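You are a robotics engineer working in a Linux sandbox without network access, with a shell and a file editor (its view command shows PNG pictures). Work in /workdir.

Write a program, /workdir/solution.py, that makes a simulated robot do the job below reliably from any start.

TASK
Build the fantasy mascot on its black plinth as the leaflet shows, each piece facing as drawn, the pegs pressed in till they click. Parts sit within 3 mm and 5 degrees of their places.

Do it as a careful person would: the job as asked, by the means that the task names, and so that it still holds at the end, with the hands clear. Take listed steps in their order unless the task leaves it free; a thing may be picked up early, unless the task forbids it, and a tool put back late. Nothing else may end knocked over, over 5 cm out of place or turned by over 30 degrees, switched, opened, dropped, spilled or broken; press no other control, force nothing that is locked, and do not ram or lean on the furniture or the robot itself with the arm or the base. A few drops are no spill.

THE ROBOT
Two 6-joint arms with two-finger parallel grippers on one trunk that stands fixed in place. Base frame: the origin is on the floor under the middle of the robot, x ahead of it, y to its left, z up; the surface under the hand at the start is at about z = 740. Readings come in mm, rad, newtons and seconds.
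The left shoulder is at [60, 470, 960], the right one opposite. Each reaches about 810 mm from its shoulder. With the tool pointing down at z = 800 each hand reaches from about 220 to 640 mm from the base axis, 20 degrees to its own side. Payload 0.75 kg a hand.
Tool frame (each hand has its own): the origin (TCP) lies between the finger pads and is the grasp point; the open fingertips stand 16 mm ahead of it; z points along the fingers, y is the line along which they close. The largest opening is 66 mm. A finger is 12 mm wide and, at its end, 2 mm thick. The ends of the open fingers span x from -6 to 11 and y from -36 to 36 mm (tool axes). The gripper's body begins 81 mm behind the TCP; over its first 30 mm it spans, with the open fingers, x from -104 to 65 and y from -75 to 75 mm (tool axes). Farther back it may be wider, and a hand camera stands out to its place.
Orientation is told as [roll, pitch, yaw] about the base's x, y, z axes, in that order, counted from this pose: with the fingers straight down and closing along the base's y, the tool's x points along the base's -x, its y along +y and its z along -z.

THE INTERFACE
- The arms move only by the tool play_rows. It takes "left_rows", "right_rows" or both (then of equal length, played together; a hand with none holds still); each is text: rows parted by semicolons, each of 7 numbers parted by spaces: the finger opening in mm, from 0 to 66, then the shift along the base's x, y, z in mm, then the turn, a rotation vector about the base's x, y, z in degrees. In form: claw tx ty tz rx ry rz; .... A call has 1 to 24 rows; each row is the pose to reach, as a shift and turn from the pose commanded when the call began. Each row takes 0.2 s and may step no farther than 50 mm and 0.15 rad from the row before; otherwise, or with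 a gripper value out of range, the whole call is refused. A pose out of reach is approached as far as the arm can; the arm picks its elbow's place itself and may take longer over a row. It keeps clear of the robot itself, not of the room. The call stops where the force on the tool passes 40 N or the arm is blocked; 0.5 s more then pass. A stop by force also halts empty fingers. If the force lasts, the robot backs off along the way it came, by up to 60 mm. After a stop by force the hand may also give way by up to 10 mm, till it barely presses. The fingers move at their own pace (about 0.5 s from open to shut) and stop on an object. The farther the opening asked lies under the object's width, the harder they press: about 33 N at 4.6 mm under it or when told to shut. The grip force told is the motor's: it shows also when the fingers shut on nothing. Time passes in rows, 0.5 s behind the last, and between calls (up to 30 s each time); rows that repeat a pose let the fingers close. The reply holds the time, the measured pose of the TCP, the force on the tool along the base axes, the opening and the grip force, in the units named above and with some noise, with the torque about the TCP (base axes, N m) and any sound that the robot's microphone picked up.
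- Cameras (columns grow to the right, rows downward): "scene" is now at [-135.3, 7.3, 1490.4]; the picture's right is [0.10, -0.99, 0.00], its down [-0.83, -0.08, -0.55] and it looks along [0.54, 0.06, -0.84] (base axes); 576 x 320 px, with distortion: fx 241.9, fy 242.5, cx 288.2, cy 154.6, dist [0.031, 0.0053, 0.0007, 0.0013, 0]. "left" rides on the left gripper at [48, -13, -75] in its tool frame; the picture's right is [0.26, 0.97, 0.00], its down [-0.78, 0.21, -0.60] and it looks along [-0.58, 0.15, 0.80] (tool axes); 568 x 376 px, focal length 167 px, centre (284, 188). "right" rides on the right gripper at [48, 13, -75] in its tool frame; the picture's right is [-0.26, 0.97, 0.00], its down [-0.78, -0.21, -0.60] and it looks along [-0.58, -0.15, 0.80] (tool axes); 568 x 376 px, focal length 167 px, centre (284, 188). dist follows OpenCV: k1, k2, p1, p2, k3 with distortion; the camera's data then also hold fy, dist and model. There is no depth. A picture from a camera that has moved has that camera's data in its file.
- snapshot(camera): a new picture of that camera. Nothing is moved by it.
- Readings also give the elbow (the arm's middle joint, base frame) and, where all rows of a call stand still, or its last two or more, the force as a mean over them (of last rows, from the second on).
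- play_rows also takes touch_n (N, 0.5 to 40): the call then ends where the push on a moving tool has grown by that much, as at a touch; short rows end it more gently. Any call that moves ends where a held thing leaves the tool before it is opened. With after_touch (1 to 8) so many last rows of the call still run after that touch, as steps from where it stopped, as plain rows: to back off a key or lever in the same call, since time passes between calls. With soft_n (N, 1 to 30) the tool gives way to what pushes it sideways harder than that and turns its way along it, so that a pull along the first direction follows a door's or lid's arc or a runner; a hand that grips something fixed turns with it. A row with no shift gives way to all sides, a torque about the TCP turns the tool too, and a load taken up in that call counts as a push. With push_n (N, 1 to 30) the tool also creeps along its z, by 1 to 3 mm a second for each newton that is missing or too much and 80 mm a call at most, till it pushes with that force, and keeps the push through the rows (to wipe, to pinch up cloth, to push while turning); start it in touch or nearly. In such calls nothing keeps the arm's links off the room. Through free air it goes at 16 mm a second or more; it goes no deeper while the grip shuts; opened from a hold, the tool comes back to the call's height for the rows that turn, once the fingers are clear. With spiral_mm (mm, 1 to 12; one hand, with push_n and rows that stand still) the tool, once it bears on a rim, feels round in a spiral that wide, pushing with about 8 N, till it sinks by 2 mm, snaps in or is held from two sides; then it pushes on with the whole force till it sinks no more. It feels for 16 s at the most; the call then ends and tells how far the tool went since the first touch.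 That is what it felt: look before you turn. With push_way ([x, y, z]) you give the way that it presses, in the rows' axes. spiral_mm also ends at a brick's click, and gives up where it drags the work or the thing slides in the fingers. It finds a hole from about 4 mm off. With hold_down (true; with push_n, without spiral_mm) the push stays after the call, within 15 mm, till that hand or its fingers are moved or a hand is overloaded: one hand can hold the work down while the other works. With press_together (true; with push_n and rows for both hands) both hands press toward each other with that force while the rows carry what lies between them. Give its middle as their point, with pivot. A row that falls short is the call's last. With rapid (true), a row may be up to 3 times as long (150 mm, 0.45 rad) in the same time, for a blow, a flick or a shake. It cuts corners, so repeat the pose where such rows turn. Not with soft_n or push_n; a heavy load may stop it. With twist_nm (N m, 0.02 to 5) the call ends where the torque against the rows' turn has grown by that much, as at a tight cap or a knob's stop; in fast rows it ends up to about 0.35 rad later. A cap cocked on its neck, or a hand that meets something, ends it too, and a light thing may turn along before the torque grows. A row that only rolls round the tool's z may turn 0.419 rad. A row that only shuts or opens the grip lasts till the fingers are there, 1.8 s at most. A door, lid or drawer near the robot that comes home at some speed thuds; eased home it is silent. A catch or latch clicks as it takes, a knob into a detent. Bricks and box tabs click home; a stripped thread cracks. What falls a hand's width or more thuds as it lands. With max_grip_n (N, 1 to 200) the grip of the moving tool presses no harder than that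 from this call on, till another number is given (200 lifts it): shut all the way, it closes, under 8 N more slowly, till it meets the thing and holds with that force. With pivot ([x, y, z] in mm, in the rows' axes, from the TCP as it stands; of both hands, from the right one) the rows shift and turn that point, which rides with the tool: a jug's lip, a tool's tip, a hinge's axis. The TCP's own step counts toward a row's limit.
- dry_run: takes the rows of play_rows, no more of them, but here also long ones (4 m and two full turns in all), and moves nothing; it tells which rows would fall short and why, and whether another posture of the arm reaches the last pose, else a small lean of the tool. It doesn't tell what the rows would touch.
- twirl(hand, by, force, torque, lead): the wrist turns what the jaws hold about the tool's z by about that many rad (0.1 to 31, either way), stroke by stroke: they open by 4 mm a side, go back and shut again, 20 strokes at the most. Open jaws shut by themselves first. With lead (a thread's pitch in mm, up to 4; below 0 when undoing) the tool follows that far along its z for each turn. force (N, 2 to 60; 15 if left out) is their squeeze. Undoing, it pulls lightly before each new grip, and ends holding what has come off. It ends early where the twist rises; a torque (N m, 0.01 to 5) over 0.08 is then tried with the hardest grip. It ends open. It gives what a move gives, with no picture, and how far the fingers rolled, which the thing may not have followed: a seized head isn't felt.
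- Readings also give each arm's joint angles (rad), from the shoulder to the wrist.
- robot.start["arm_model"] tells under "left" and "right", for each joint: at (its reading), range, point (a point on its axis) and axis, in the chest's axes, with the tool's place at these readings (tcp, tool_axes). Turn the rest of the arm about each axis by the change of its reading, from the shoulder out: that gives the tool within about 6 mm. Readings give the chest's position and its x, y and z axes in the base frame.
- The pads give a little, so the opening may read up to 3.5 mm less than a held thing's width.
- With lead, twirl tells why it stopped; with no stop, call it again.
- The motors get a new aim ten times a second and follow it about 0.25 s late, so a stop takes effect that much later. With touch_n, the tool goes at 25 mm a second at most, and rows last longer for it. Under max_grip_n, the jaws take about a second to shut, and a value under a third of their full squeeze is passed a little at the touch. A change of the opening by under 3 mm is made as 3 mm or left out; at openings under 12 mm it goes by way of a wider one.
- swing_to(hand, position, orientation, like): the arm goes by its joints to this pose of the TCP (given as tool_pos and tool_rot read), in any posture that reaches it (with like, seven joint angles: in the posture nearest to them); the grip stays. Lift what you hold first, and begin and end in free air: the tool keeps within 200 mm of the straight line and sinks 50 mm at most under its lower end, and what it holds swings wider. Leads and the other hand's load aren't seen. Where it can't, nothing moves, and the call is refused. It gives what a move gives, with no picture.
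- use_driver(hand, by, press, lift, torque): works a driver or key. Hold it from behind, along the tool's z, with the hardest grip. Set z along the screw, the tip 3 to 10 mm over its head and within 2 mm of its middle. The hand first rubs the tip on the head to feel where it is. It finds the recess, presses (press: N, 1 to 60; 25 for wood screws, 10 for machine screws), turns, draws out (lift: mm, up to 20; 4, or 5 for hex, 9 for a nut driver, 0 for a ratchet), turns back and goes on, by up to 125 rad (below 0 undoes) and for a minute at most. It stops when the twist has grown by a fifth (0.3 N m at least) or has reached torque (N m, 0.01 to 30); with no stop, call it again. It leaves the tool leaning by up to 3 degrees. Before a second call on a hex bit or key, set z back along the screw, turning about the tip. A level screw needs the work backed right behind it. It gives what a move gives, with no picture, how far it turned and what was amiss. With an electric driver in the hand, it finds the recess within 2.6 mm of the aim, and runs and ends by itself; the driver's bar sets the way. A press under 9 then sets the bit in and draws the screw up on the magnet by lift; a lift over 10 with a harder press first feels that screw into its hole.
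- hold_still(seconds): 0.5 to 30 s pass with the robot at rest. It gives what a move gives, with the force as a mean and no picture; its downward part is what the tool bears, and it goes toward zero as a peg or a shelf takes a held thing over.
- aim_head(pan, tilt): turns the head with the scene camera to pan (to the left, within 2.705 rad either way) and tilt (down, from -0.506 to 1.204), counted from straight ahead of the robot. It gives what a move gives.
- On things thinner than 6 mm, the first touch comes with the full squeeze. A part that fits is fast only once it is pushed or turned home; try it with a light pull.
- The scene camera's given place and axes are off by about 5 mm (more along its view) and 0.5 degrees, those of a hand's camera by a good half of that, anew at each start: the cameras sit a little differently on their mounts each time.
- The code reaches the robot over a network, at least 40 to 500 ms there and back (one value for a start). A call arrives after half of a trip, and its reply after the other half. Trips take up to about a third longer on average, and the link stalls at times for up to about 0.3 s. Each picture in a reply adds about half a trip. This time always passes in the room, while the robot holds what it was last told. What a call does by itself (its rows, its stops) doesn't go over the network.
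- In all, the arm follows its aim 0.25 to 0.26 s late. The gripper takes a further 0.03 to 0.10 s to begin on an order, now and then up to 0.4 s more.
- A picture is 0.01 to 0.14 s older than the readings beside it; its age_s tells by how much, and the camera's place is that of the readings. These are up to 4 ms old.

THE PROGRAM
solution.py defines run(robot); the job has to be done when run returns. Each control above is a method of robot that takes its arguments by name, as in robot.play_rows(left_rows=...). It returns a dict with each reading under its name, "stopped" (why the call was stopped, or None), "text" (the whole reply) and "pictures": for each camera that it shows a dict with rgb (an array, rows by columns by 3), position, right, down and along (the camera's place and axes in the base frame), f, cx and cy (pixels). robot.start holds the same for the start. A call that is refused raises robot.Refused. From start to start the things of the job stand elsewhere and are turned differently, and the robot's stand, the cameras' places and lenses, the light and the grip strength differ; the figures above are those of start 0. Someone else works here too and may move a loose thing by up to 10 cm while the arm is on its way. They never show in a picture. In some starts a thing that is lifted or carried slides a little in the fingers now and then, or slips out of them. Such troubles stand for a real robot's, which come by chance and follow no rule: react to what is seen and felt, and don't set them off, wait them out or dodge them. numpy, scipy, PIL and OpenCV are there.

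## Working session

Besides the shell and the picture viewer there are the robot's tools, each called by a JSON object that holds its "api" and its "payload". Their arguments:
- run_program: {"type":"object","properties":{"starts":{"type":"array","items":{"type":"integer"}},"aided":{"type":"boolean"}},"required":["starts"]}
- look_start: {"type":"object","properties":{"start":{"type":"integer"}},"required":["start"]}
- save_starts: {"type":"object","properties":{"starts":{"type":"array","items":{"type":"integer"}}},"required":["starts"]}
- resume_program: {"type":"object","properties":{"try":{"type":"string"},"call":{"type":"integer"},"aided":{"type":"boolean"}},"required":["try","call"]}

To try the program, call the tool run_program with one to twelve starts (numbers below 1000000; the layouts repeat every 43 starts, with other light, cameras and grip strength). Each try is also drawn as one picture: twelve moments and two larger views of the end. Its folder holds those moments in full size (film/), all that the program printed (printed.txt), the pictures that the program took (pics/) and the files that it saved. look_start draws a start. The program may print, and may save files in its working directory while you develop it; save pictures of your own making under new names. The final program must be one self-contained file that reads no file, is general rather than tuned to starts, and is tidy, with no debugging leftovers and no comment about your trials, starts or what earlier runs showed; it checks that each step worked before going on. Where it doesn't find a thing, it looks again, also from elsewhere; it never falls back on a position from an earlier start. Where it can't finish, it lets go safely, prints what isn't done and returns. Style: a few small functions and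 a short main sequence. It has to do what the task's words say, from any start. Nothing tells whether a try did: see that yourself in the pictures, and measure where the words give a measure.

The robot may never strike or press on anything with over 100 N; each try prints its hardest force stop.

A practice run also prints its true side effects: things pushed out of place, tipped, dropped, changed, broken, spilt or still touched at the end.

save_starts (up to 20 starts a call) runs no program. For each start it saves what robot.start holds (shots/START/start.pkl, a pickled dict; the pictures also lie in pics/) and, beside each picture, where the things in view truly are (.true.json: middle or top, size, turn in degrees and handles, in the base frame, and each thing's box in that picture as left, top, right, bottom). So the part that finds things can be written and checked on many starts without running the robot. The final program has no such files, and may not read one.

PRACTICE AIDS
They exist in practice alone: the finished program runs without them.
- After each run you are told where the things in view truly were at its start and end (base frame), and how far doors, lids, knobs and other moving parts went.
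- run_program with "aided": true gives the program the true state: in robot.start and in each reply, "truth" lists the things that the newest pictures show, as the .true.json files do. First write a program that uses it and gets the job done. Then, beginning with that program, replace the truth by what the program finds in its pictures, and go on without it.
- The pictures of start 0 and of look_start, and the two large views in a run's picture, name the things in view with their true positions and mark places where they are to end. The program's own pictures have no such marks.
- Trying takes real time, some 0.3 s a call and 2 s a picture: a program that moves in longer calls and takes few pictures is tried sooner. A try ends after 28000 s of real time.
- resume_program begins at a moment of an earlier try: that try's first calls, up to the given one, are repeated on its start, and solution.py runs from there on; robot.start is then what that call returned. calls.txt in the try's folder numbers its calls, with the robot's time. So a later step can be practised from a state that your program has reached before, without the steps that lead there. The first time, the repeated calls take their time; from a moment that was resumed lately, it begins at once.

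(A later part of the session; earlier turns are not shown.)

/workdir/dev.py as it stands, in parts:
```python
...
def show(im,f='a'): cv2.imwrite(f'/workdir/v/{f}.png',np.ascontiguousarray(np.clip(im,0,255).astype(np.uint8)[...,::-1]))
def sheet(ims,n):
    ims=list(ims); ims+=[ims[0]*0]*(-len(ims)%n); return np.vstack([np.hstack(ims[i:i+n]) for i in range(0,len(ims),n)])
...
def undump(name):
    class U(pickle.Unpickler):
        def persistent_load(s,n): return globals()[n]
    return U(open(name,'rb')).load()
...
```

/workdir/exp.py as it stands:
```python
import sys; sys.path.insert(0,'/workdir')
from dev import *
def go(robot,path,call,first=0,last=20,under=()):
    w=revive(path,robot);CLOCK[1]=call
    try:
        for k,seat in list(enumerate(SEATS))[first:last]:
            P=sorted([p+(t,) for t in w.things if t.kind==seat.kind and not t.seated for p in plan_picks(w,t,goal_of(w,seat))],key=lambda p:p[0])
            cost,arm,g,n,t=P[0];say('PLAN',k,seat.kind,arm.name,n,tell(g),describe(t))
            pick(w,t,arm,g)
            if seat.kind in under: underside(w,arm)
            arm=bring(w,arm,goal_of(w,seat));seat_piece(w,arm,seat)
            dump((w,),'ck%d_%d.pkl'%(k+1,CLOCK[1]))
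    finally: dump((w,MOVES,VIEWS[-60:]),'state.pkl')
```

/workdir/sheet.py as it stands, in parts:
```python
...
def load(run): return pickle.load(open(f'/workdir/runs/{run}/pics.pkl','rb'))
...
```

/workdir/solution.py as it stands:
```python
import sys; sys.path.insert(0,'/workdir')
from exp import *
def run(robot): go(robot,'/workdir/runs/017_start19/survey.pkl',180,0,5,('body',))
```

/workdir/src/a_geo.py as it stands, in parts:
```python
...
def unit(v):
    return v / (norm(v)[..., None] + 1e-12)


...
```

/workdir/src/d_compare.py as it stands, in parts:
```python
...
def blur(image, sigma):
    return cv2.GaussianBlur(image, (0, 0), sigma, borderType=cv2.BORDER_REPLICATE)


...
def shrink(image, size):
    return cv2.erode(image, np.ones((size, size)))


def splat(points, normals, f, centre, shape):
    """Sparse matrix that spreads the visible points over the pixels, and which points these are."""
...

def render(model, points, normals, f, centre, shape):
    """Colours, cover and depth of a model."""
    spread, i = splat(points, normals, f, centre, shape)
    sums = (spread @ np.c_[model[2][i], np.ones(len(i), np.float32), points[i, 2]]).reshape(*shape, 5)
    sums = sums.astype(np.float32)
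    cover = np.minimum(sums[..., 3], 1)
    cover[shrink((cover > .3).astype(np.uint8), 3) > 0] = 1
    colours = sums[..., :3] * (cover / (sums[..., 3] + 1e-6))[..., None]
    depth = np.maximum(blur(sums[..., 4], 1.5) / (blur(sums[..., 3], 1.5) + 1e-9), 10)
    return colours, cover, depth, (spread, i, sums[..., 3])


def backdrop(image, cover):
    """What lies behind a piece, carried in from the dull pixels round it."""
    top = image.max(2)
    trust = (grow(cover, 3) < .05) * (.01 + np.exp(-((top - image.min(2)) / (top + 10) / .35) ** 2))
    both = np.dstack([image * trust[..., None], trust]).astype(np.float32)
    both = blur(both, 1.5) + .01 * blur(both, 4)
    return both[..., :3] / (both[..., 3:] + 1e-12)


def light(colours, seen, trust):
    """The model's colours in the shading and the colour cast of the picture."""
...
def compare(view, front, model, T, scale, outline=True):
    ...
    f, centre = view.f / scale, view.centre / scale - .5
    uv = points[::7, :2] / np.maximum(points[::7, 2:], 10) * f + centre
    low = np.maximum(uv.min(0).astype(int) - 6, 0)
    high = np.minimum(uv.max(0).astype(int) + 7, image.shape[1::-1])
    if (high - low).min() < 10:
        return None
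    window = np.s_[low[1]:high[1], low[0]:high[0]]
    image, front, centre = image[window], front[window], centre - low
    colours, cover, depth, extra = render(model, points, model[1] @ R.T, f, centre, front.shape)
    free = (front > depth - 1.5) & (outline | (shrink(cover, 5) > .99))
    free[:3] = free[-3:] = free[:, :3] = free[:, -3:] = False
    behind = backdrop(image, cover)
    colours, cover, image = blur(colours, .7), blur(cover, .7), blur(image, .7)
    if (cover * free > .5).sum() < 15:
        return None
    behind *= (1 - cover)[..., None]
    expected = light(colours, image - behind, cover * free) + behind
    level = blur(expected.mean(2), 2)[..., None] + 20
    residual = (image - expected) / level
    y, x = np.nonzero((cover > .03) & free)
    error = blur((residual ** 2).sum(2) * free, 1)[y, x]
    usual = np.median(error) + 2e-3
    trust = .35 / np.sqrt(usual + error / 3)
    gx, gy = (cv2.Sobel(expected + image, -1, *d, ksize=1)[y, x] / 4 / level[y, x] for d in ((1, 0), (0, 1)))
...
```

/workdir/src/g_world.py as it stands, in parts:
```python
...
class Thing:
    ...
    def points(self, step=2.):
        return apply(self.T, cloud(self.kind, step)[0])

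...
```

```bash
cd /workdir && cat L; cat runs/031_start19/say.txt | cut -c1-220 | tail -150; ls runs/031_start19
```

```text
#!/bin/bash
# L [run] [pattern]: brief log
r=$(ls -d /workdir/runs/${1:-*}* | tail -1); grep -E -v "${2:-    off|  measure|    press|  watch}" $r/say.txt | cut -c1-210
[518 25]     press 10 [-0.2 -0.2 -0. ] [ 0.3 -0.  -0.1] [3.8 4.5 8.1] 37.2
[519 25]     press 13 [-0.3 -0.5 -0.1] [ 0.4  0.  -0.3] [ 3.   2.6 11. ] 37.2
[520 25]     press 16 [-0.3 -0.9 -0.2] [ 0.5  0.  -0.5] [ 0.2 -1.9 12.9] 37.2
[521 25]     press 19 [-0.1 -1.8 -0.6] [ 0.5  0.3 -0.7] [-0.3 -3.2 17.1] 37.2
[522 25]    TEXT 340 play_rows ['heard: snap']
[522 25]     press 22 [-0.8 -0.5 -1. ] [ 0.5  0.1 -0.3] [ 3.  -0.2 15.2] 37.2
[527 25] SEATED hind leg [0.228 0.23 ] [ 4879. 20782.] [0.1 0.2 0.2] mm [-0.   0.4 -0.1] deg [ 42.1 -16.8   0.2]
[527 27] PLAN 3 hind leg left 1 cost 17.0 at [-6. -3.  3.] z [0.04 0.97 0.26] y [ 0.99 -0.   -0.16] w 35 p 35 wedge 0.05 hind leg [638.6 167.7 751.3] yaw 165 tilt 89 low 736.1
[534 27]   match hind leg [0.136] [4564.] [-0.5  0.5  0.4] mm [0.7 0.1 1.1] deg
[540 27]   at grasp [-0.7 -2.4 -3. ] mm [ 0.3 -0.1 -0.2] deg [-3.4  2.1  1.4]
[541 27]   at grasp [-0.8 -2.7 -2.4] mm [0.3 0.2 0.1] deg [ 9.5 -3.9 -1.8]
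[543 27]   at grasp [-0.8 -2.7 -2.4] mm [ 0.2 -0.3  0.1] deg [-7.6  3.1  1.5]
[545 27]   shut hind leg 33.9 [34.828]
[547 27]   match hind leg [0.152] [8382.] [-0.5  0.8  0.6] mm [ 0.8  5.2 -4.5] deg
[547 27]   stay inf
[547 28]   options [5.526 5.694 6.225 6.475]
[561 29]   match hind leg [0.205] [9905.] [ 0.2 -0.2  0. ] mm [ 0.  -0.2  0.3] deg
[569 29]   at grasp [-1.  -0.6  0.7] mm [-0.   0.1  0.2] deg [ 1.   1.9 -2.6]
[570 29]   at grasp [0.1 0.  0.9] mm [-0.2  0.1 -0. ] deg [ 0.  -0.7 -2.4]
[572 29]   shut hind leg 38.4 [40.825]
[575 29]   match hind leg [0.251] [6703.] [ 2.9 -3.1 -3.2] mm [-0.3 -0.6 -1.5] deg
[575 29]   stay 2.314059446562236
[586 30]   watch 1.6465410692333382 [4. 4. 4.] [-0.463 -0.778 -0.426] 0.42413208554141624
[594 30]   measure [0.345 0.397] [ 5627. 14287.] grip [-3.  -0.7  0.6] mm [-0.5  2.   1. ] deg host [-0.6  0.2 -0.5] mm [-0.3 -0.8  0.1] deg
[594 30]   match hind leg [0.305] [5684.] [0.9 0.4 0.3] mm [-0.1  0.1  0. ] deg
[594 30]   measure [0.284 0.332] [ 5650. 13794.] grip [-0.9 -0.5 -0.1] mm [-0.2 -0.2  0. ] deg host [-0.1  0.   0.1] mm [-0.1 -0.3  0. ] deg
[594 30]     off [-3.89 -2.5  25.02] [-0.   3.1  0.6]
[597 30]     off [-0.12 -0.4  11.47] [ 0.1  0.2 -0.2]
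[598 30]     off [ 1.36  1.87 15.25] [ 0.4 -0.1  0. ]
[600 30]     off [-0.23 -0.78 11.6 ] [ 0.1  0.1 -0.1]
[602 30]     off [-0.18 -0.66 11.86] [ 0.1  0.1 -0.2]
[603 30]     off [ 0.59  1.01 15.09] [0.3 0.  0. ]
[605 31]   measure [0.35  0.392] [ 5673. 11796.] grip [-0.6  0.1  0.4] mm [-0.4  0.2 -0.1] deg host [-0.7 -0.3  0.1] mm [ 0.2 -1.  -0.4] deg
[605 31]     off [-0.5  -1.17 14.04] [-0.7  1.4  0.2]
[607 31]     off [ 2.29 -0.66 15.66] [ 0.1 -0.3  0. ]
[609 31]     off [-0.42  0.19 14.57] [0.  0.1 0.1]
[609 31]   measure [0.351 0.315] [5665. 9508.] grip [0.2 0.1 0.5] mm [ 0.1 -0.3 -0.1] deg host [-0.   0.2 -0.1] mm [0.3 0.3 0. ] deg
[609 31]   match hind leg [0.326] [5635.] [ 1.1  0.3 -0.4] mm [0.4 0.3 0.2] deg
[609 32]   measure [0.353 0.387] [ 5681. 11197.] grip [-0.9 -0.1  0.5] mm [-0.4 -0.3 -0.2] deg host [ 0.   0.  -0.1] mm [ 0.1 -0.3 -0.1] deg
[609 32]     off [-0.47 -0.7  15.32] [-0.2 -0.2 -0. ]
[612 32]     off [-0.66  1.29 13.47] [-0.1  0.1 -0.1]
[614 32]     off [ 0.02  0.38 13.57] [-0.  -0.2  0.2]
[614 32]   measure [0.347 0.295] [5646. 8610.] grip [-0.3 -0.   0. ] mm [ 0.   0.1 -0. ] deg host [0.1 0.2 0. ] mm [ 0.   0.3 -0. ] deg
[614 32]     off [-0.89 -0.78 13.83] [-0.  -0.6  0.2]
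[616 32]     off [-0.24  0.98 14.48] [-0.1  0.1 -0.1]
[618 32]     off [ 0.75  2.32 14.78] [ 0.4 -0.2  0.1]
[619 32]     off [-0.96  0.04 13.35] [-0.1  0.1  0.3]
[619 32]   measure [0.347 0.44 ] [ 5690. 10574.] grip [-0.2  0.1  0.2] mm [-0.   0.1 -0.1] deg host [-0.3 -0.  -0.1] mm [ 0.1 -0.3 -0. ] deg
[622 33]   measure [0.348 0.422] [ 5696. 11493.] grip [-0.6 -0.1  0.2] mm [-0.4  0.6 -0.1] deg host [ 0.2 -0.1  0.1] mm [ 0.  -0.1  0.1] deg
[622 33]   in? [-0.791 -1.416 11.967] [-0.007  0.013 -0.004] [1.3 2.1 6.8]
[622 33]     off [-0.79 -1.42 11.97] [-0.4  0.8 -0.2]
[625 33]     off [ 0.2  -0.15 15.19] [ 0.1  0.1 -0. ]
[627 33]     off [ 0.13 -0.48 15.  ] [-0.1  0.1  0.1]
[627 33]   measure [0.337 0.291] [5641. 9574.] grip [-0.1 -0.4 -0.2] mm [-0.2  0.   0.1] deg host [ 0.1  0.1 -0. ] mm [-0.1  0.3 -0.1] deg
[627 33]     off [-0.55 -2.03 15.04] [-0.1 -0.3  0.2]
[629 33]     off [-0.57 -0.13 13.73] [-0.1  0.   0.2]
[629 33]   measure [0.35  0.416] [ 5668. 10522.] grip [-0.2 -0.1  0.2] mm [-0.   0.1 -0.1] deg host [-0.2  0.   0. ] mm [-0.  -0.1 -0. ] deg
[629 33]   match hind leg [0.326] [5639.] [ 1.2  0.3 -0.4] mm [0.4 0.2 0.1] deg
[629 34]   measure [0.352 0.435] [ 5673. 11798.] grip [-1.1 -0.2  0.5] mm [-0.4 -0.2 -0.1] deg host [ 0.2 -0.1 -0.3] mm [ 0.1 -0.3 -0. ] deg
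[629 34]     off [-0.79 -0.91 13.9 ] [-0.2  0.5  0.1]
[632 34]     off [ 0.78 -1.06 12.08] [-0.1 -0.1 -0.3]
[634 34]     off [ 0.73 -0.04 14.72] [ 0.2 -0.2 -0.2]
[634 34]   measure [0.344 0.333] [5717. 9842.] grip [-0.1  0.1 -0.2] mm [ 0.   0.  -0.1] deg host [-0.1 -0.2 -0.1] mm [-0.   0.3  0.2] deg
[634 34]     off [-0.22 -1.23 14.52] [ 0.2 -0.3 -0.5]
[636 34]     off [-1.28  0.18 14.53] [-0.1  0.1  0. ]
[638 34]     off [-1.09  0.5  14.65] [-0.1  0.   0.1]
[639 34]     off [-0.88 -1.29 12.96] [-0.3  0.1  0.1]
[641 34]     off [ 1.01  0.52 15.  ] [ 0.3 -0.1 -0.1]
[643 34]     off [ 0.87  0.16 14.89] [ 0.2 -0.2 -0.1]
[643 34]   measure [0.333 0.34 ] [5755. 9744.] grip [ 0.  -0.1 -0.2] mm [-0.  -0.   0.1] deg host [-0.1  0.1  0.2] mm [-0.1  0.1 -0.1] deg
[646 35]   measure [0.355 0.495] [ 5714. 12252.] grip [-0.4 -0.7  0.2] mm [-1.   0.4 -0.3] deg host [0.1 0.2 0.1] mm [ 0.2 -0.3 -0. ] deg
[646 35]   match hind leg [0.331] [5688.] [ 1.2  0.1 -0.5] mm [ 0.4  0.2 -0. ] deg
[646 35]   measure [0.363 0.433] [ 5731. 12156.] grip [-1.  -0.   0.4] mm [-0.4 -0.2  0. ] deg host [ 0.4 -0.   0. ] mm [-0.  -0.2  0.2] deg
[646 35]   in? [ 0.954 -1.517 11.878] [-0.007 -0.001 -0.005] [-1.  -1.   6.8]
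[646 35]     off [ 0.95 -1.52 11.88] [-0.4 -0.1 -0.3]
[649 35]     off [ 0.47  0.79 15.15] [0.2 0.1 0.2]
[650 35]     off [-0.8  -1.59 12.36] [-0.2  0.3  0.1]
[652 35]     off [ 2.13 -0.74 14.42] [ 0.  -0.4 -0.1]
[653 35]     off [-0.74  1.02 15.12] [0.1 0.2 0.1]
[655 35]     off [ 0.49  0.09 14.98] [ 0.1 -0.2 -0. ]
[655 35]   measure [0.338 0.301] [5671. 9394.] grip [ 0.  -0.6 -0. ] mm [-0.5 -0.2 -0.3] deg host [-0.2 -0.  -0.2] mm [ 0.   0.4 -0.1] deg
[655 35]     off [ 0.36 -1.37 15.51] [-0.5 -0.8 -0.3]
[657 35]     off [ 0.39 -0.3  12.6 ] [-0.1  0.1  0. ]
[659 35]     off [ 0.43 -1.33 11.77] [ 0.1 -0.1 -0.4]
[661 35]     off [ 0.41 -0.51 14.32] [ 0.1  0.1 -0.5]
[661 36]   measure [0.336 0.382] [ 5650. 10662.] grip [-0.1 -0.2  0. ] mm [-0.2 -0.   0.1] deg host [-0.2 -0.1 -0.1] mm [-0.1  0.   0.1] deg
[661 36]     off [ 0.21 -1.66 14.45] [ 0.1  0.  -0.6]
[663 36]     off [-0.47  0.42 14.78] [ 0.2  0.2 -0.1]
[663 36]   measure [0.328 0.352] [5639. 7469.] grip [ 0.  -0.1 -0.2] mm [ 0.1  0.1 -0. ] deg host [-0.3  0.1 -0. ] mm [ 0.4  0.  -0.2] deg
[663 36]     off [-0.97 -0.2  14.62] [-0.1  0.1  0.1]
[666 36]   measure [0.342 0.444] [5595. 8436.] grip [-0.2 -0.2  0.2] mm [-0.3  0.  -0.3] deg host [-0.1 -0.1 -0.4] mm [ 0.3 -0.3  0.1] deg
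[666 36]   in? [-0.366 -0.937 11.246] [-0.009 -0.001 -0.006] [2.  2.3 4.2]
[666 36]     off [-0.37 -0.94 11.25] [-0.5 -0.1 -0.3]
[669 36]     off [ 0.95 -0.38 14.62] [-0.  -0.2 -0.1]
[671 36]     off [-1.75  0.95 13.96] [0.1 0.3 0.3]
[672 36]     off [-0.21 -0.67 13.88] [-0.2  0.  -0.1]
[674 36]     off [-0.54  0.77 14.57] [0.1 0.1 0. ]
[675 36]     off [-0.    0.28 14.87] [-0.1 -0.  -0. ]
[675 37]   measure [0.322 0.381] [5579. 7382.] grip [ 0.2 -0.1 -0.2] mm [ 0.  -0.   0.1] deg host [-0.1  0.2 -0. ] mm [ 0.2  0.2 -0.2] deg
[675 37]     off [-0.46 -0.84 15.01] [-0.3 -0.3  0.2]
[678 37]     off [ 0.67  0.9  13.79] [ 0.1 -0.3 -0.1]
[680 37]     off [-0.28  0.39 13.32] [-0.  -0.1  0.2]
[680 37]   measure [0.343 0.544] [5591. 7888.] grip [-0.1  0.2  0.4] mm [ 0.   0.1 -0.1] deg host [-0.4 -0.1 -0.1] mm [ 0.2 -0.1 -0.2] deg
[680 37]     off [-0.54 -0.48 13.46] [-0.2 -0.1  0.1]
[682 37]   measure [0.352 0.758] [5602. 9087.] grip [-0.2 -0.2 -0.1] mm [-0.2 -0.  -0.1] deg host [-0.1  0.4  0.1] mm [ 0.4 -0.4 -0. ] deg
[682 37]   match hind leg [0.317] [5556.] [ 1.4  0.3 -0.6] mm [ 0.5  0.2 -0.1] deg
[682 38]   measure [0.391 0.914] [ 5679. 10752.] grip [-1.3 -0.1  0.9] mm [-0.5 -0.1  0.2] deg host [-0.2  0.5 -0.3] mm [ 0.4 -0.7 -0.5] deg
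[682 38]   in? [ 0.824 -0.645 10.524] [-0.015  0.009  0.013] [1.4 1.9 4.4]
[682 38]     off [ 0.82 -0.65 10.52] [-0.8  0.5  0.8]
[686 38]     off [ 1.37 -1.06 13.62] [-0.1 -0.2 -0.2]
[687 38]     off [-0.33  0.3  13.38] [ 0.2  0.2 -0.1]
[687 38]   measure [0.354 0.751] [5597. 8186.] grip [-0.   0.   0.2] mm [ 0.1 -0.2  0.1] deg host [-0.1  0.1 -0. ] mm [ 0.1  0.2 -0.5] deg
[687 38]   match hind leg [0.313] [5542.] [ 1.3  0.2 -0.8] mm [ 0.4  0.2 -0.2] deg
[687 38]   measure [0.384 0.835] [5640. 9813.] grip [-1.2 -0.2  1.2] mm [-0.5 -0.2  0.2] deg host [-0.5  0.6  0.1] mm [ 0.3 -0.2 -0.7] deg
[687 38]     off [-0.32 -0.22 13.81] [-0.1  0.1  1.1]
[691 39]   measure [0.459 0.914] [ 5685. 11872.] grip [-0.5 -0.9  0.9] mm [-1.4  0.  -0.7] deg host [-1.1  0.8  0.6] mm [ 0.3 -0.6 -0.5] deg
[691 39]   match hind leg [0.328] [5449.] [ 1.6 -0.3 -1.8] mm [ 0.3  0.2 -0.3] deg
[691 39]   measure [0.456 0.925] [ 5693. 11070.] grip [-1.4  0.2  1.8] mm [-0.3 -0.2  0.3] deg host [-0.4  0.5 -0.5] mm [ 0.5 -0.4 -0.7] deg
[691 39]   in? [ 0.872 -0.704 12.1  ] [-0.034  0.01   0.033] [-0.9 -0.1  7.8]
[691 39]     off [ 0.87 -0.7  12.1 ] [-1.9  0.6  1.9]
[694 39]     off [ 0.87 -0.38 13.91] [ 0.1 -0.   0.1]
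[696 39]     off [ 1.22  0.31 15.08] [ 0.2  0.  -0. ]
[697 39]     off [ 0.64 -0.53 14.24] [ 0.   0.  -0.3]
[699 39]     off [-0.62  0.02 14.  ] [-0.2  0.1  0.2]
[699 40]   measure [0.455 0.894] [ 5644. 11222.] grip [-0.5 -0.3  0.6] mm [-0.5  0.2 -0.4] deg host [-0.7  0.8  0.1] mm [ 0.2 -0.4 -1.3] deg
[699 40]   match hind leg [0.329] [5355.] [ 1.6 -0.2 -2.1] mm [ 0.5  0.2 -0.2] deg
[699 40]   measure [0.454 0.88 ] [ 5613. 10051.] grip [-1.3  0.1  1.6] mm [-0.4 -0.3  0.3] deg host [ 0.3  0.8 -0.5] mm [ 0.3  0.1 -1.2] deg
[699 40]     off [-1.35 -1.6  14.26] [-1.1  0.5  2.3]
[702 40]     off [-0.61 -1.06 12.1 ] [-0.2 -0.1  0. ]
[703 40]     off [-0.96 -0.6  12.97] [-0.2 -0.   0. ]
[705 40]     off [-1.41  0.06 13.16] [-0.1  0.1  0. ]
[706 40]     off [-0.13 -0.33 13.58] [-0.1  0.1  0.2]
[706 40]   measure [0.433 0.901] [ 5629. 11065.] grip [-0.6 -0.2  0.2] mm [-0.2  0.2 -0.2] deg host [-0.5  1.1  0.3] mm [ 0.1 -0.2 -1.1] deg
[706 40]   match hind leg [0.325] [5393.] [ 1.7  0.1 -1.9] mm [ 0.5  0.2 -0. ] deg
[706 41]   measure [0.438 0.926] [ 5625. 10129.] grip [-1.5 -0.2  1.5] mm [-0.4 -0.2  0.2] deg host [-0.1  1.  -0.6] mm [ 0.2 -0.3 -1.1] deg
[706 41]     off [-0.67 -2.38 13.65] [-0.5  0.7  2.3]
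[710 41]     off [ 2.15  0.52 16.51] [ 0.2 -0.2 -0.2]
[711 41]     off [-0.26  0.75 14.88] [ 0.1 -0.  -0.1]
[711 41]   measure [0.382 0.979] [5480. 8818.] grip [-0.2 -0.6 -0.4] mm [0.1 0.1 0.3] deg host [ 0.3  1.7 -0.5] mm [ 0.1 -0.5 -0.8] deg
[711 41]   match hind leg [0.321] [5419.] [ 1.8  0.8 -1.2] mm [ 0.5  0.1 -0.3] deg
[711 42]   measure [0.385 0.941] [5472. 6325.] grip [-1.2 -0.5  0.8] mm [-0.4 -0.1  0.4] deg host [ 0.   0.8 -0.7] mm [ 0.3  0.  -1.3] deg
[711 42]     off [-1.48 -1.69 14.77] [-0.   0.5  2.4]
[715 42]     off [-0.44  0.28 14.37] [0.1 0.  0.3]
[715 42]   measure [0.384 0.994] [5541. 7091.] grip [-0.6 -0.3  0. ] mm [-0.1  0.1 -0.1] deg host [-0.1  0.9 -0. ] mm [ 0.2 -0.2 -0.7] deg
[715 42]   match hind leg [0.319] [5451.] [ 1.8  0.7 -0.8] mm [ 0.4  0.1 -0.4] deg
[715 42]   measure [0.407 1.06 ] [5620. 7033.] grip [-1.5 -0.5  0.8] mm [-0.3 -0.1  0.4] deg host [ 0.1  0.7 -0. ] mm [ 0.3 -0.3  0.2] deg
[718 43]   measure [0.425 1.12 ] [5724. 7996.] grip [-0.6 -0.2  0.2] mm [-0.1  0.2 -0.1] deg host [-0.5  0.8  0.1] mm [ 0.2 -0.3 -0.4] deg
[718 43]   match hind leg [0.331] [5514.] [ 1.9  0.5 -1.1] mm [ 0.4  0.1 -0.3] deg
[718 43]   measure [0.47  1.177] [5702. 9315.] grip [-1.7 -0.7  0.9] mm [-0.3 -0.  -0. ] deg host [0.6 1.8 0.6] mm [ 0.4 -0.4  0.8] deg
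[718 43]   in? [-0.362 -4.139 10.054] [-0.012  0.02  -0.003] [-1.8 -0.7  6. ]
calls.txt
ck1_220.pkl
ck2_290.pkl
ck3_345.pkl
film
film.png
pics
printed.txt
say.txt
solution.py
state.pkl
```

```bash
cd /workdir && grep -l spiral runs/*/solution.py runs/*/calls.txt *.py bak/* 2>/dev/null | head; ls; ls runs | tr '\n' ' '; grep -v -E "    off|  measure|    press|  watch" runs/031_start19/say.txt | head -70 | cut -c1-200
```

```text
L
__pycache__
bak
bot.py
collect.py
conv.py
data.py
dev.py
exp.py
export.py
fake.py
kfit.py
kin.py
mb.py
mb2.py
models
ov.py
pics
ref1.py
runs
seed.py
sfm.py
sheet.py
shots
solution.py
src
start0
t.py
t1.py
t2.py
t3.py
tg.py
tp.py
tru.py
ts.py
unw.py
up.py
v
002_start1 005_start0 006_start0 006_start1 007_start0 008_start0 008_start4 009_start17 009_start8 010_start0 011_start0 011_start17 011_start39 011_start5 012_start0 012_start1 013_start2 014_start0 014_start5 015_start13 015_start17 015_start19 015_start2 015_start23 015_start29 015_start32 015_start39 015_start8 015_start9 016_start39 016_start8 017_start17 017_start19 017_start29 017_start32 017_start5 017_start9 018_start19 019_start0 020_start9 021_start9 022_start9 023_start9 024_start9 025_start9 026_start9 027_start9 028_start9 029_start9 030_start19 031_start19 [0 2] PLAN 0 front leg left 0 cost 2.6 at [-0.  3. 53.] z [-0.   -0.87 -0.5 ] y [ 1. -0. -0.] w 23 p 24 wedge -0.09 front leg [415.3 399.7 746.7] yaw 102 tilt 91 low 736.8
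[276 2]   match front leg [0.175] [2468.] [ 1.3 -1.1 -0.3] mm [-1.  -0.3  0.3] deg
[282 2]   at grasp [-0.   0.1 -2.4] mm [ 0.1 -0.2 -0.2] deg [-2.6  0.4  0.6]
[283 2]   at grasp [-0.   0.3 -2.3] mm [-0.  -0.1 -0.1] deg [1.7 0.2 0.8]
[285 2]   at grasp [ 0.2  0.1 -2.4] mm [ 0.2 -0.  -0.2] deg [-0.3  0.6 -0.1]
[288 2]   shut front leg 22.2 [23.142]
[290 2]   match front leg [0.16] [4376.] [0.3 0.  0. ] mm [ 0.  -0.8 -0.9] deg
[290 2]   stay 2.290031509856153
[312 5]   in? [0.618 0.022 6.662] [ 0.005 -0.003  0.001] [-3.3  4.3  3.6]
[315 5]   down [0.069 0.43  0.968] [0.01  0.002 0.002]
[322 5]    TEXT 215 play_rows ['heard: snap']
[327 5] SEATED front leg [0.252 0.203] [ 4563. 26202.] [ 0.2  0.3 -0.1] mm [-0.2 -0.1 -0.7] deg [-43.8 -16.7  -0.1]
[327 7] PLAN 1 front leg left 1 cost 5.4 at [ 1.  0. 24.] z [ 0.26 -0.97 -0.01] y [-0.97 -0.26  0.04] w 16 p 18 wedge 0.01 front leg [501.6 394.3 746.9] yaw 141 tilt 90 low 737.5
[332 7]   match front leg [0.173] [2416.] [ 1.7  0.2 -3. ] mm [-0.3 -0.   1.6] deg
[338 7]   at grasp [-0.3  0.1 -1.7] mm [-0.2  0.2 -0. ] deg [-7.2  1.6  2.3]
[340 7]   at grasp [-0.1  0.1 -1.9] mm [-0.2 -0.1  0.3] deg [-7.7  1.6  1.6]
[341 7]   at grasp [ 0.   0.2 -1.9] mm [-0.2  0.   0.3] deg [-8.2  1.1  1.5]
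[344 7]   shut front leg 14.7 [15.952]
[346 7]   match front leg [0.205] [4020.] [ 1.  -0.4 -0. ] mm [ 1.  -0.7  2.2] deg
[346 7]   stay inf
[346 9]   options [4.413 4.413 4.617 4.617]
[367 9]   match front leg [0.471] [5110.] [-0.3  1.2  1.1] mm [-1.6 -0.3  1.1] deg
[367 10]   wide match [0.393 0.393] [5144. 5145.] [-0.3  1.2  1.2] mm [-1.9 -0.3  1.2] deg
[376 10]   at grasp [-0.1 -0.5  0.3] mm [0.1 0.1 0. ] deg [ 0.3 -0.9 -0.1]
[377 10]   shut front leg 22.2 [22.532]
[380 10]   match front leg [0.405] [3989.] [ 0.5  4.3 -0.9] mm [-0.2  0.1 -1.5] deg
[380 11]   wide match [0.406 0.404] [4014. 3997.] [ 0.5  4.6 -1.3] mm [-0.2  0.1 -1.7] deg
[380 11]   stay 1.7890337800591127
[428 15]   in? [0.747 0.367 9.52 ] [-0.002 -0.004 -0.009] [-1.  -1.8  3.6]
[431 16]   down [-0.107 -0.455  2.071] [-0.01  -0.001  0.008]
[438 16]    TEXT 285 play_rows ['heard: snap']
[442 16] SEATED front leg [0.381 0.199] [2544. 6181.] [ 0.6  2.2 -0.4] mm [ 2.3 -1.   1.2] deg [-43.4  19.2  -0.4]
[442 19] PLAN 2 hind leg left 1 cost 4.4 at [-5.  0.  4.] z [ 0.04 -0.97  0.26] y [-0.99  0.    0.16] w 35 p 35 wedge 0.04 hind leg [550.7 381.7 747.7] yaw 18 tilt 89 low 737.6
[450 19]   match hind leg [0.385] [4283.] [-3.2 -0.4  0.9] mm [ 0.3 -4.  -0.8] deg
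[457 19]   at grasp [ 0.8  0.8 -1.6] mm [-0.   0.1 -0.3] deg [-2.3  0.9  2.4]
[459 19]   at grasp [ 0.6 -0.  -1.6] mm [ 0.1  0.  -0. ] deg [1.7 0.3 0.8]
[460 19]   at grasp [ 0.5  0.  -1.7] mm [-0. -0. -0.] deg [-5.2 -0.2  0.7]
[463 19]   shut hind leg 32.7 [34.55]
[465 19]   match hind leg [0.16] [8352.] [ 0.2 -1.2 -0.1] mm [-1.8 -5.9  1.6] deg
[465 19]   stay inf
[465 20]   options [4.175 4.218 4.359 4.423]
[475 21]   match hind leg [0.296] [9971.] [ 0.2  1.3 -0.2] mm [ 0.6 -0.4 -0.7] deg
[481 21]   at grasp [-0.   1.5 -0.1] mm [-0.   0.2 -0. ] deg [ 0.4  0.5 -0.9]
[482 21]   at grasp [-0.2  1.4 -0.1] mm [-0.1  0.2  0.1] deg [ 1.2  1.  -2. ]
[484 21]   at grasp [ 0.4  0.7 -0.2] mm [-0.1  0.4 -0.2] deg [ 4.5  3.7 -2.1]
[486 21]   shut hind leg 38.7 [40.591]
[489 21]   match hind leg [0.307] [7521.] [ 1.6  5.3 -3.1] mm [1.5 0.2 0.8] deg
[489 21]   stay 0.8735737971067944
[501 22]   match hind leg [0.287] [6497.] [ 1.4 -0.2 -0.4] mm [ 0.1  0.1 -0.5] deg
[511 24]   in? [-0.115  0.215  6.842] [ 0.009 -0.01   0.008] [1.  2.7 2.5]
[514 24]   match hind leg [0.245] [6855.] [0.5 0.1 0.3] mm [-0.2  0.2 -0.4] deg
[514 25]   down [-0.445  0.719  3.335] [0.023 0.058 0.015]
[522 25]    TEXT 340 play_rows ['heard: snap']
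[527 25] SEATED hind leg [0.228 0.23 ] [ 4879. 20782.] [0.1 0.2 0.2] mm [-0.   0.4 -0.1] deg [ 42.1 -16.8   0.2]
[527 27] PLAN 3 hind leg left 1 cost 17.0 at [-6. -3.  3.] z [0.04 0.97 0.26] y [ 0.99 -0.   -0.16] w 35 p 35 wedge 0.05 hind leg [638.6 167.7 751.3] yaw 165 tilt 89 low 736.1
[534 27]   match hind leg [0.136] [4564.] [-0.5  0.5  0.4] mm [0.7 0.1 1.1] deg
[540 27]   at grasp [-0.7 -2.4 -3. ] mm [ 0.3 -0.1 -0.2] deg [-3.4  2.1  1.4]
[541 27]   at grasp [-0.8 -2.7 -2.4] mm [0.3 0.2 0.1] deg [ 9.5 -3.9 -1.8]
[543 27]   at grasp [-0.8 -2.7 -2.4] mm [ 0.2 -0.3  0.1] deg [-7.6  3.1  1.5]
[545 27]   shut hind leg 33.9 [34.828]
[547 27]   match hind leg [0.152] [8382.] [-0.5  0.8  0.6] mm [ 0.8  5.2 -4.5] deg
[547 27]   stay inf
[547 28]   options [5.526 5.694 6.225 6.475]
[561 29]   match hind leg [0.205] [9905.] [ 0.2 -0.2  0. ] mm [ 0.  -0.2  0.3] deg
[569 29]   at grasp [-1.  -0.6  0.7] mm [-0.   0.1  0.2] deg [ 1.   1.9 -2.6]
[570 29]   at grasp [0.1 0.  0.9] mm [-0.2  0.1 -0. ] deg [ 0.  -0.7 -2.4]
[572 29]   shut hind leg 38.4 [40.825]
[575 29]   match hind leg [0.251] [6703.] [ 2.9 -3.1 -3.2] mm [-0.3 -0.6 -1.5] deg
[575 29]   stay 2.314059446562236
[594 30]   match hind leg [0.305] [5684.] [0.9 0.4 0.3] mm [-0.1  0.1  0. ] deg
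```

```bash
cd /workdir && ls runs/031_start19/pics | grep png | tr '\n' ' ' | cut -c1-1500; echo; sed -n 1,5p runs/031_start19/calls.txt; grep -n snapshot runs/031_start19/calls.txt | awk -F: '$1>180' | cut -c1-70 | head -50
```

```text
215_right.png 217_left.png 227_left.png 230_left.png 231_right.png 236_left.png 237_right.png 239_left.png 240_right.png 242_left.png 243_right.png 245_left.png 246_right.png 257_left.png 258_right.png 260_left.png 270_left.png 277_left.png 278_right.png 287_left.png 288_right.png 294_left.png 295_right.png 302_left.png 303_right.png 307_left.png 308_right.png 311_left.png 312_right.png 316_left.png 317_right.png 319_left.png 320_right.png 322_left.png 323_right.png 332_left.png 333_right.png 336_left.png 346_left.png 350_left.png 351_right.png 360_left.png 361_right.png 366_left.png 367_right.png 369_left.png 370_right.png 373_left.png 374_right.png 376_left.png 377_right.png 379_left.png 380_right.png 390_left.png 391_right.png 394_left.png 403_left.png 408_left.png 409_right.png 418_left.png 419_right.png 426_left.png 427_right.png 434_left.png 435_right.png 438_left.png 439_right.png 442_left.png 443_right.png 447_left.png 448_right.png 450_left.png 451_right.png 455_left.png 456_right.png 458_left.png 459_right.png 462_left.png 463_right.png 469_left.png 470_right.png 472_left.png 473_right.png 479_left.png 480_right.png 485_left.png 486_right.png 488_left.png 489_right.png 491_left.png 492_right.png 498_left.png 499_right.png 502_left.png 503_right.png 505_left.png 506_right.png 509_left.png 510_right.png 512_left.png 513_right.png 519_left.png 520_right.png 525_left.png 526_right.png 529_left.png 530_right.png 532_left.png 533_right.png 535_left.png 536_right.png 

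1 0.9 s swing_to
2 1.8 s swing_to
3 4.3 s play_rows
4 5.8 s aim_head
5 6.1 s snapshot
182:182 276.4 s snapshot
191:191 289.7 s snapshot
194:194 300.1 s snapshot
195:195 300.5 s snapshot
199:199 306.7 s snapshot
200:200 307.0 s snapshot
202:202 309.3 s snapshot
203:203 309.6 s snapshot
205:205 312.0 s snapshot
206:206 312.4 s snapshot
208:208 314.8 s snapshot
209:209 315.1 s snapshot
219:219 327.2 s snapshot
220:220 327.6 s snapshot
222:222 332.6 s snapshot
231:231 345.8 s snapshot
237:237 367.2 s snapshot
238:238 367.5 s snapshot
246:246 380.2 s snapshot
247:247 380.6 s snapshot
252:252 402.0 s snapshot
253:253 402.3 s snapshot
260:260 412.5 s snapshot
261:261 412.8 s snapshot
265:265 418.0 s snapshot
266:266 418.4 s snapshot
269:269 422.0 s snapshot
270:270 422.4 s snapshot
273:273 426.1 s snapshot
274:274 426.4 s snapshot
276:276 428.5 s snapshot
277:277 428.9 s snapshot
279:279 431.2 s snapshot
280:280 431.6 s snapshot
289:289 442.6 s snapshot
290:290 442.9 s snapshot
292:292 450.1 s snapshot
302:302 465.1 s snapshot
305:305 475.1 s snapshot
306:306 475.5 s snapshot
315:315 489.0 s snapshot
316:316 489.3 s snapshot
320:320 500.9 s snapshot
321:321 501.2 s snapshot
323:323 504.0 s snapshot
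324:324 504.4 s snapshot
327:327 508.3 s snapshot
328:328 508.7 s snapshot
330:330 511.3 s snapshot
331:331 511.6 s snapshot
```

```bash
cd /workdir && python -c "
from dev import *
d='runs/031_start19/pics/'
ims=[cv2.imread(d+n+'.png')[...,::-1] for n in ('277_left','278_right','287_left','288_right','319_left','320_right')]
show(sheet([cv2.resize(i,None,fx=1.3,fy=1.3,interpolation=cv2.INTER_CUBIC) for i in ims],2))"
```

```text
(no output)
```

View /workdir/v/a.png

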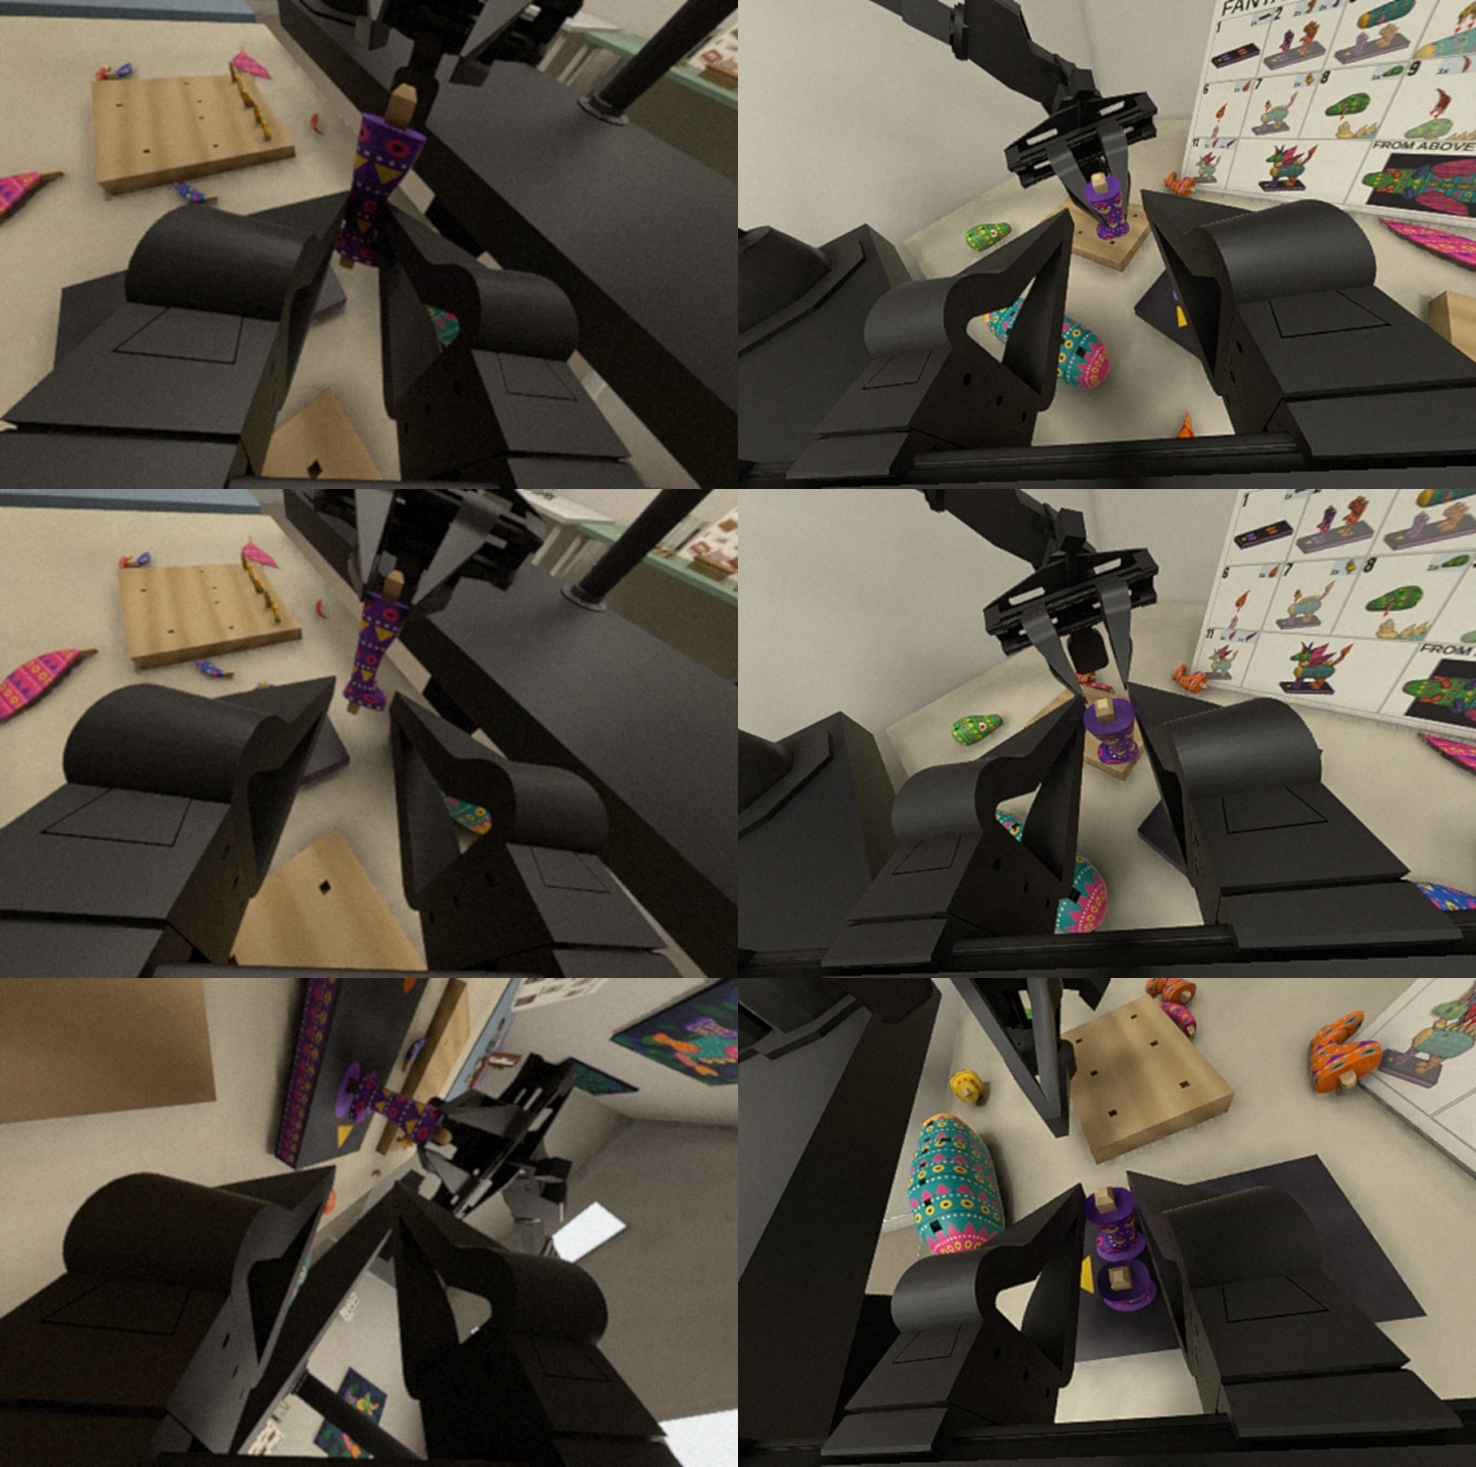

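```bash
cd /workdir && cp -r src bak/src_ctx7a && python - <<'E'
import re
s=open('src/d_compare.py').read()
old=s[s.index('def render('):s.index('def backdrop(')]
new='''def render(model, points, normals, f, centre, shape):
    """Colours, cover, depth and normals of a model."""
    spread, i = splat(points, normals, f, centre, shape)
    sums = spread @ np.c_[model[2][i], unit(normals[i]), points[i, 2], np.ones(len(i), np.float32)]
    sums = sums.reshape(*shape, 8).astype(np.float32)
    cover = np.minimum(sums[..., 7], 1)
    cover[shrink((cover > .3).astype(np.uint8), 3) > 0] = 1
    means = sums[..., :6] / (sums[..., 7:] + 1e-6)
    depth = np.maximum(blur(sums[..., 6], 1.5) / (blur(sums[..., 7], 1.5) + 1e-9), 10)
    return means[..., :3] * cover[..., None], cover, depth, means[..., 3:]


def shaded(colours, normals, seen, inside):
    """The model's colours, lit from the side that suits the picture."""
    terms = np.dstack([normals, np.ones(inside.shape, np.float32)])
    A = (colours[inside, :, None] * terms[inside, None]).reshape(-1, 4)
    ridge = np.diag([.01, .01, .01, 1e-6]) * (A[:, 3] @ A[:, 3] + 1)
    shade = terms @ np.linalg.solve(A.T @ A + ridge, A.T @ seen[inside].ravel()).astype(np.float32)
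    return colours * np.maximum(shade / (np.median(shade[inside]) + 1e-3), .3)[..., None]


'''
s=s.replace(old,new)
s=s.replace("colours, cover, depth, extra = render","colours, cover, depth, normals = render")
s=s.replace('''    behind = backdrop(image, cover)
    colours, cover, image = blur(colours, .7), blur(cover, .7), blur(image, .7)
    if (cover * free > .5).sum() < 15:
        return None
''','''    if (cover * free > .9).sum() < 15:
        return None
    behind = backdrop(image, cover)
    if SHADE: colours = shaded(colours, normals, image, cover * free > .9)
    colours, cover, image = blur(colours, .7), blur(cover, .7), blur(image, .7)
''')
s+='SHADE=1\n'
open('src/d_compare.py','w').write(s)
E
grep -n "extra\|render(" *.py | head
cat > t.py <<'E'
import dev
from dev import *
w,M,V=undump('runs/031_start19/state.pkl')
print(len(V),[ (v.call,v.arm.name[0]) for v in V[:8]], [(a.name,a.load and a.load.kind) for a in w.arms])
E
timeout 100 python t.py
```

```text
mb2.py:46:            S,i,w=L['extra'];h_,w_=w.shape;fl=(S@flows[i].reshape(len(i),-1)).reshape(h_,w_,-1).astype(F);k=fl.shape[2]
60 [(333, 'l'), (334, 'r'), (344, 'l'), (345, 'r'), (347, 'l'), (356, 'l'), (360, 'l'), (361, 'r')] [('left', None), ('right', 'hind leg')]
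```

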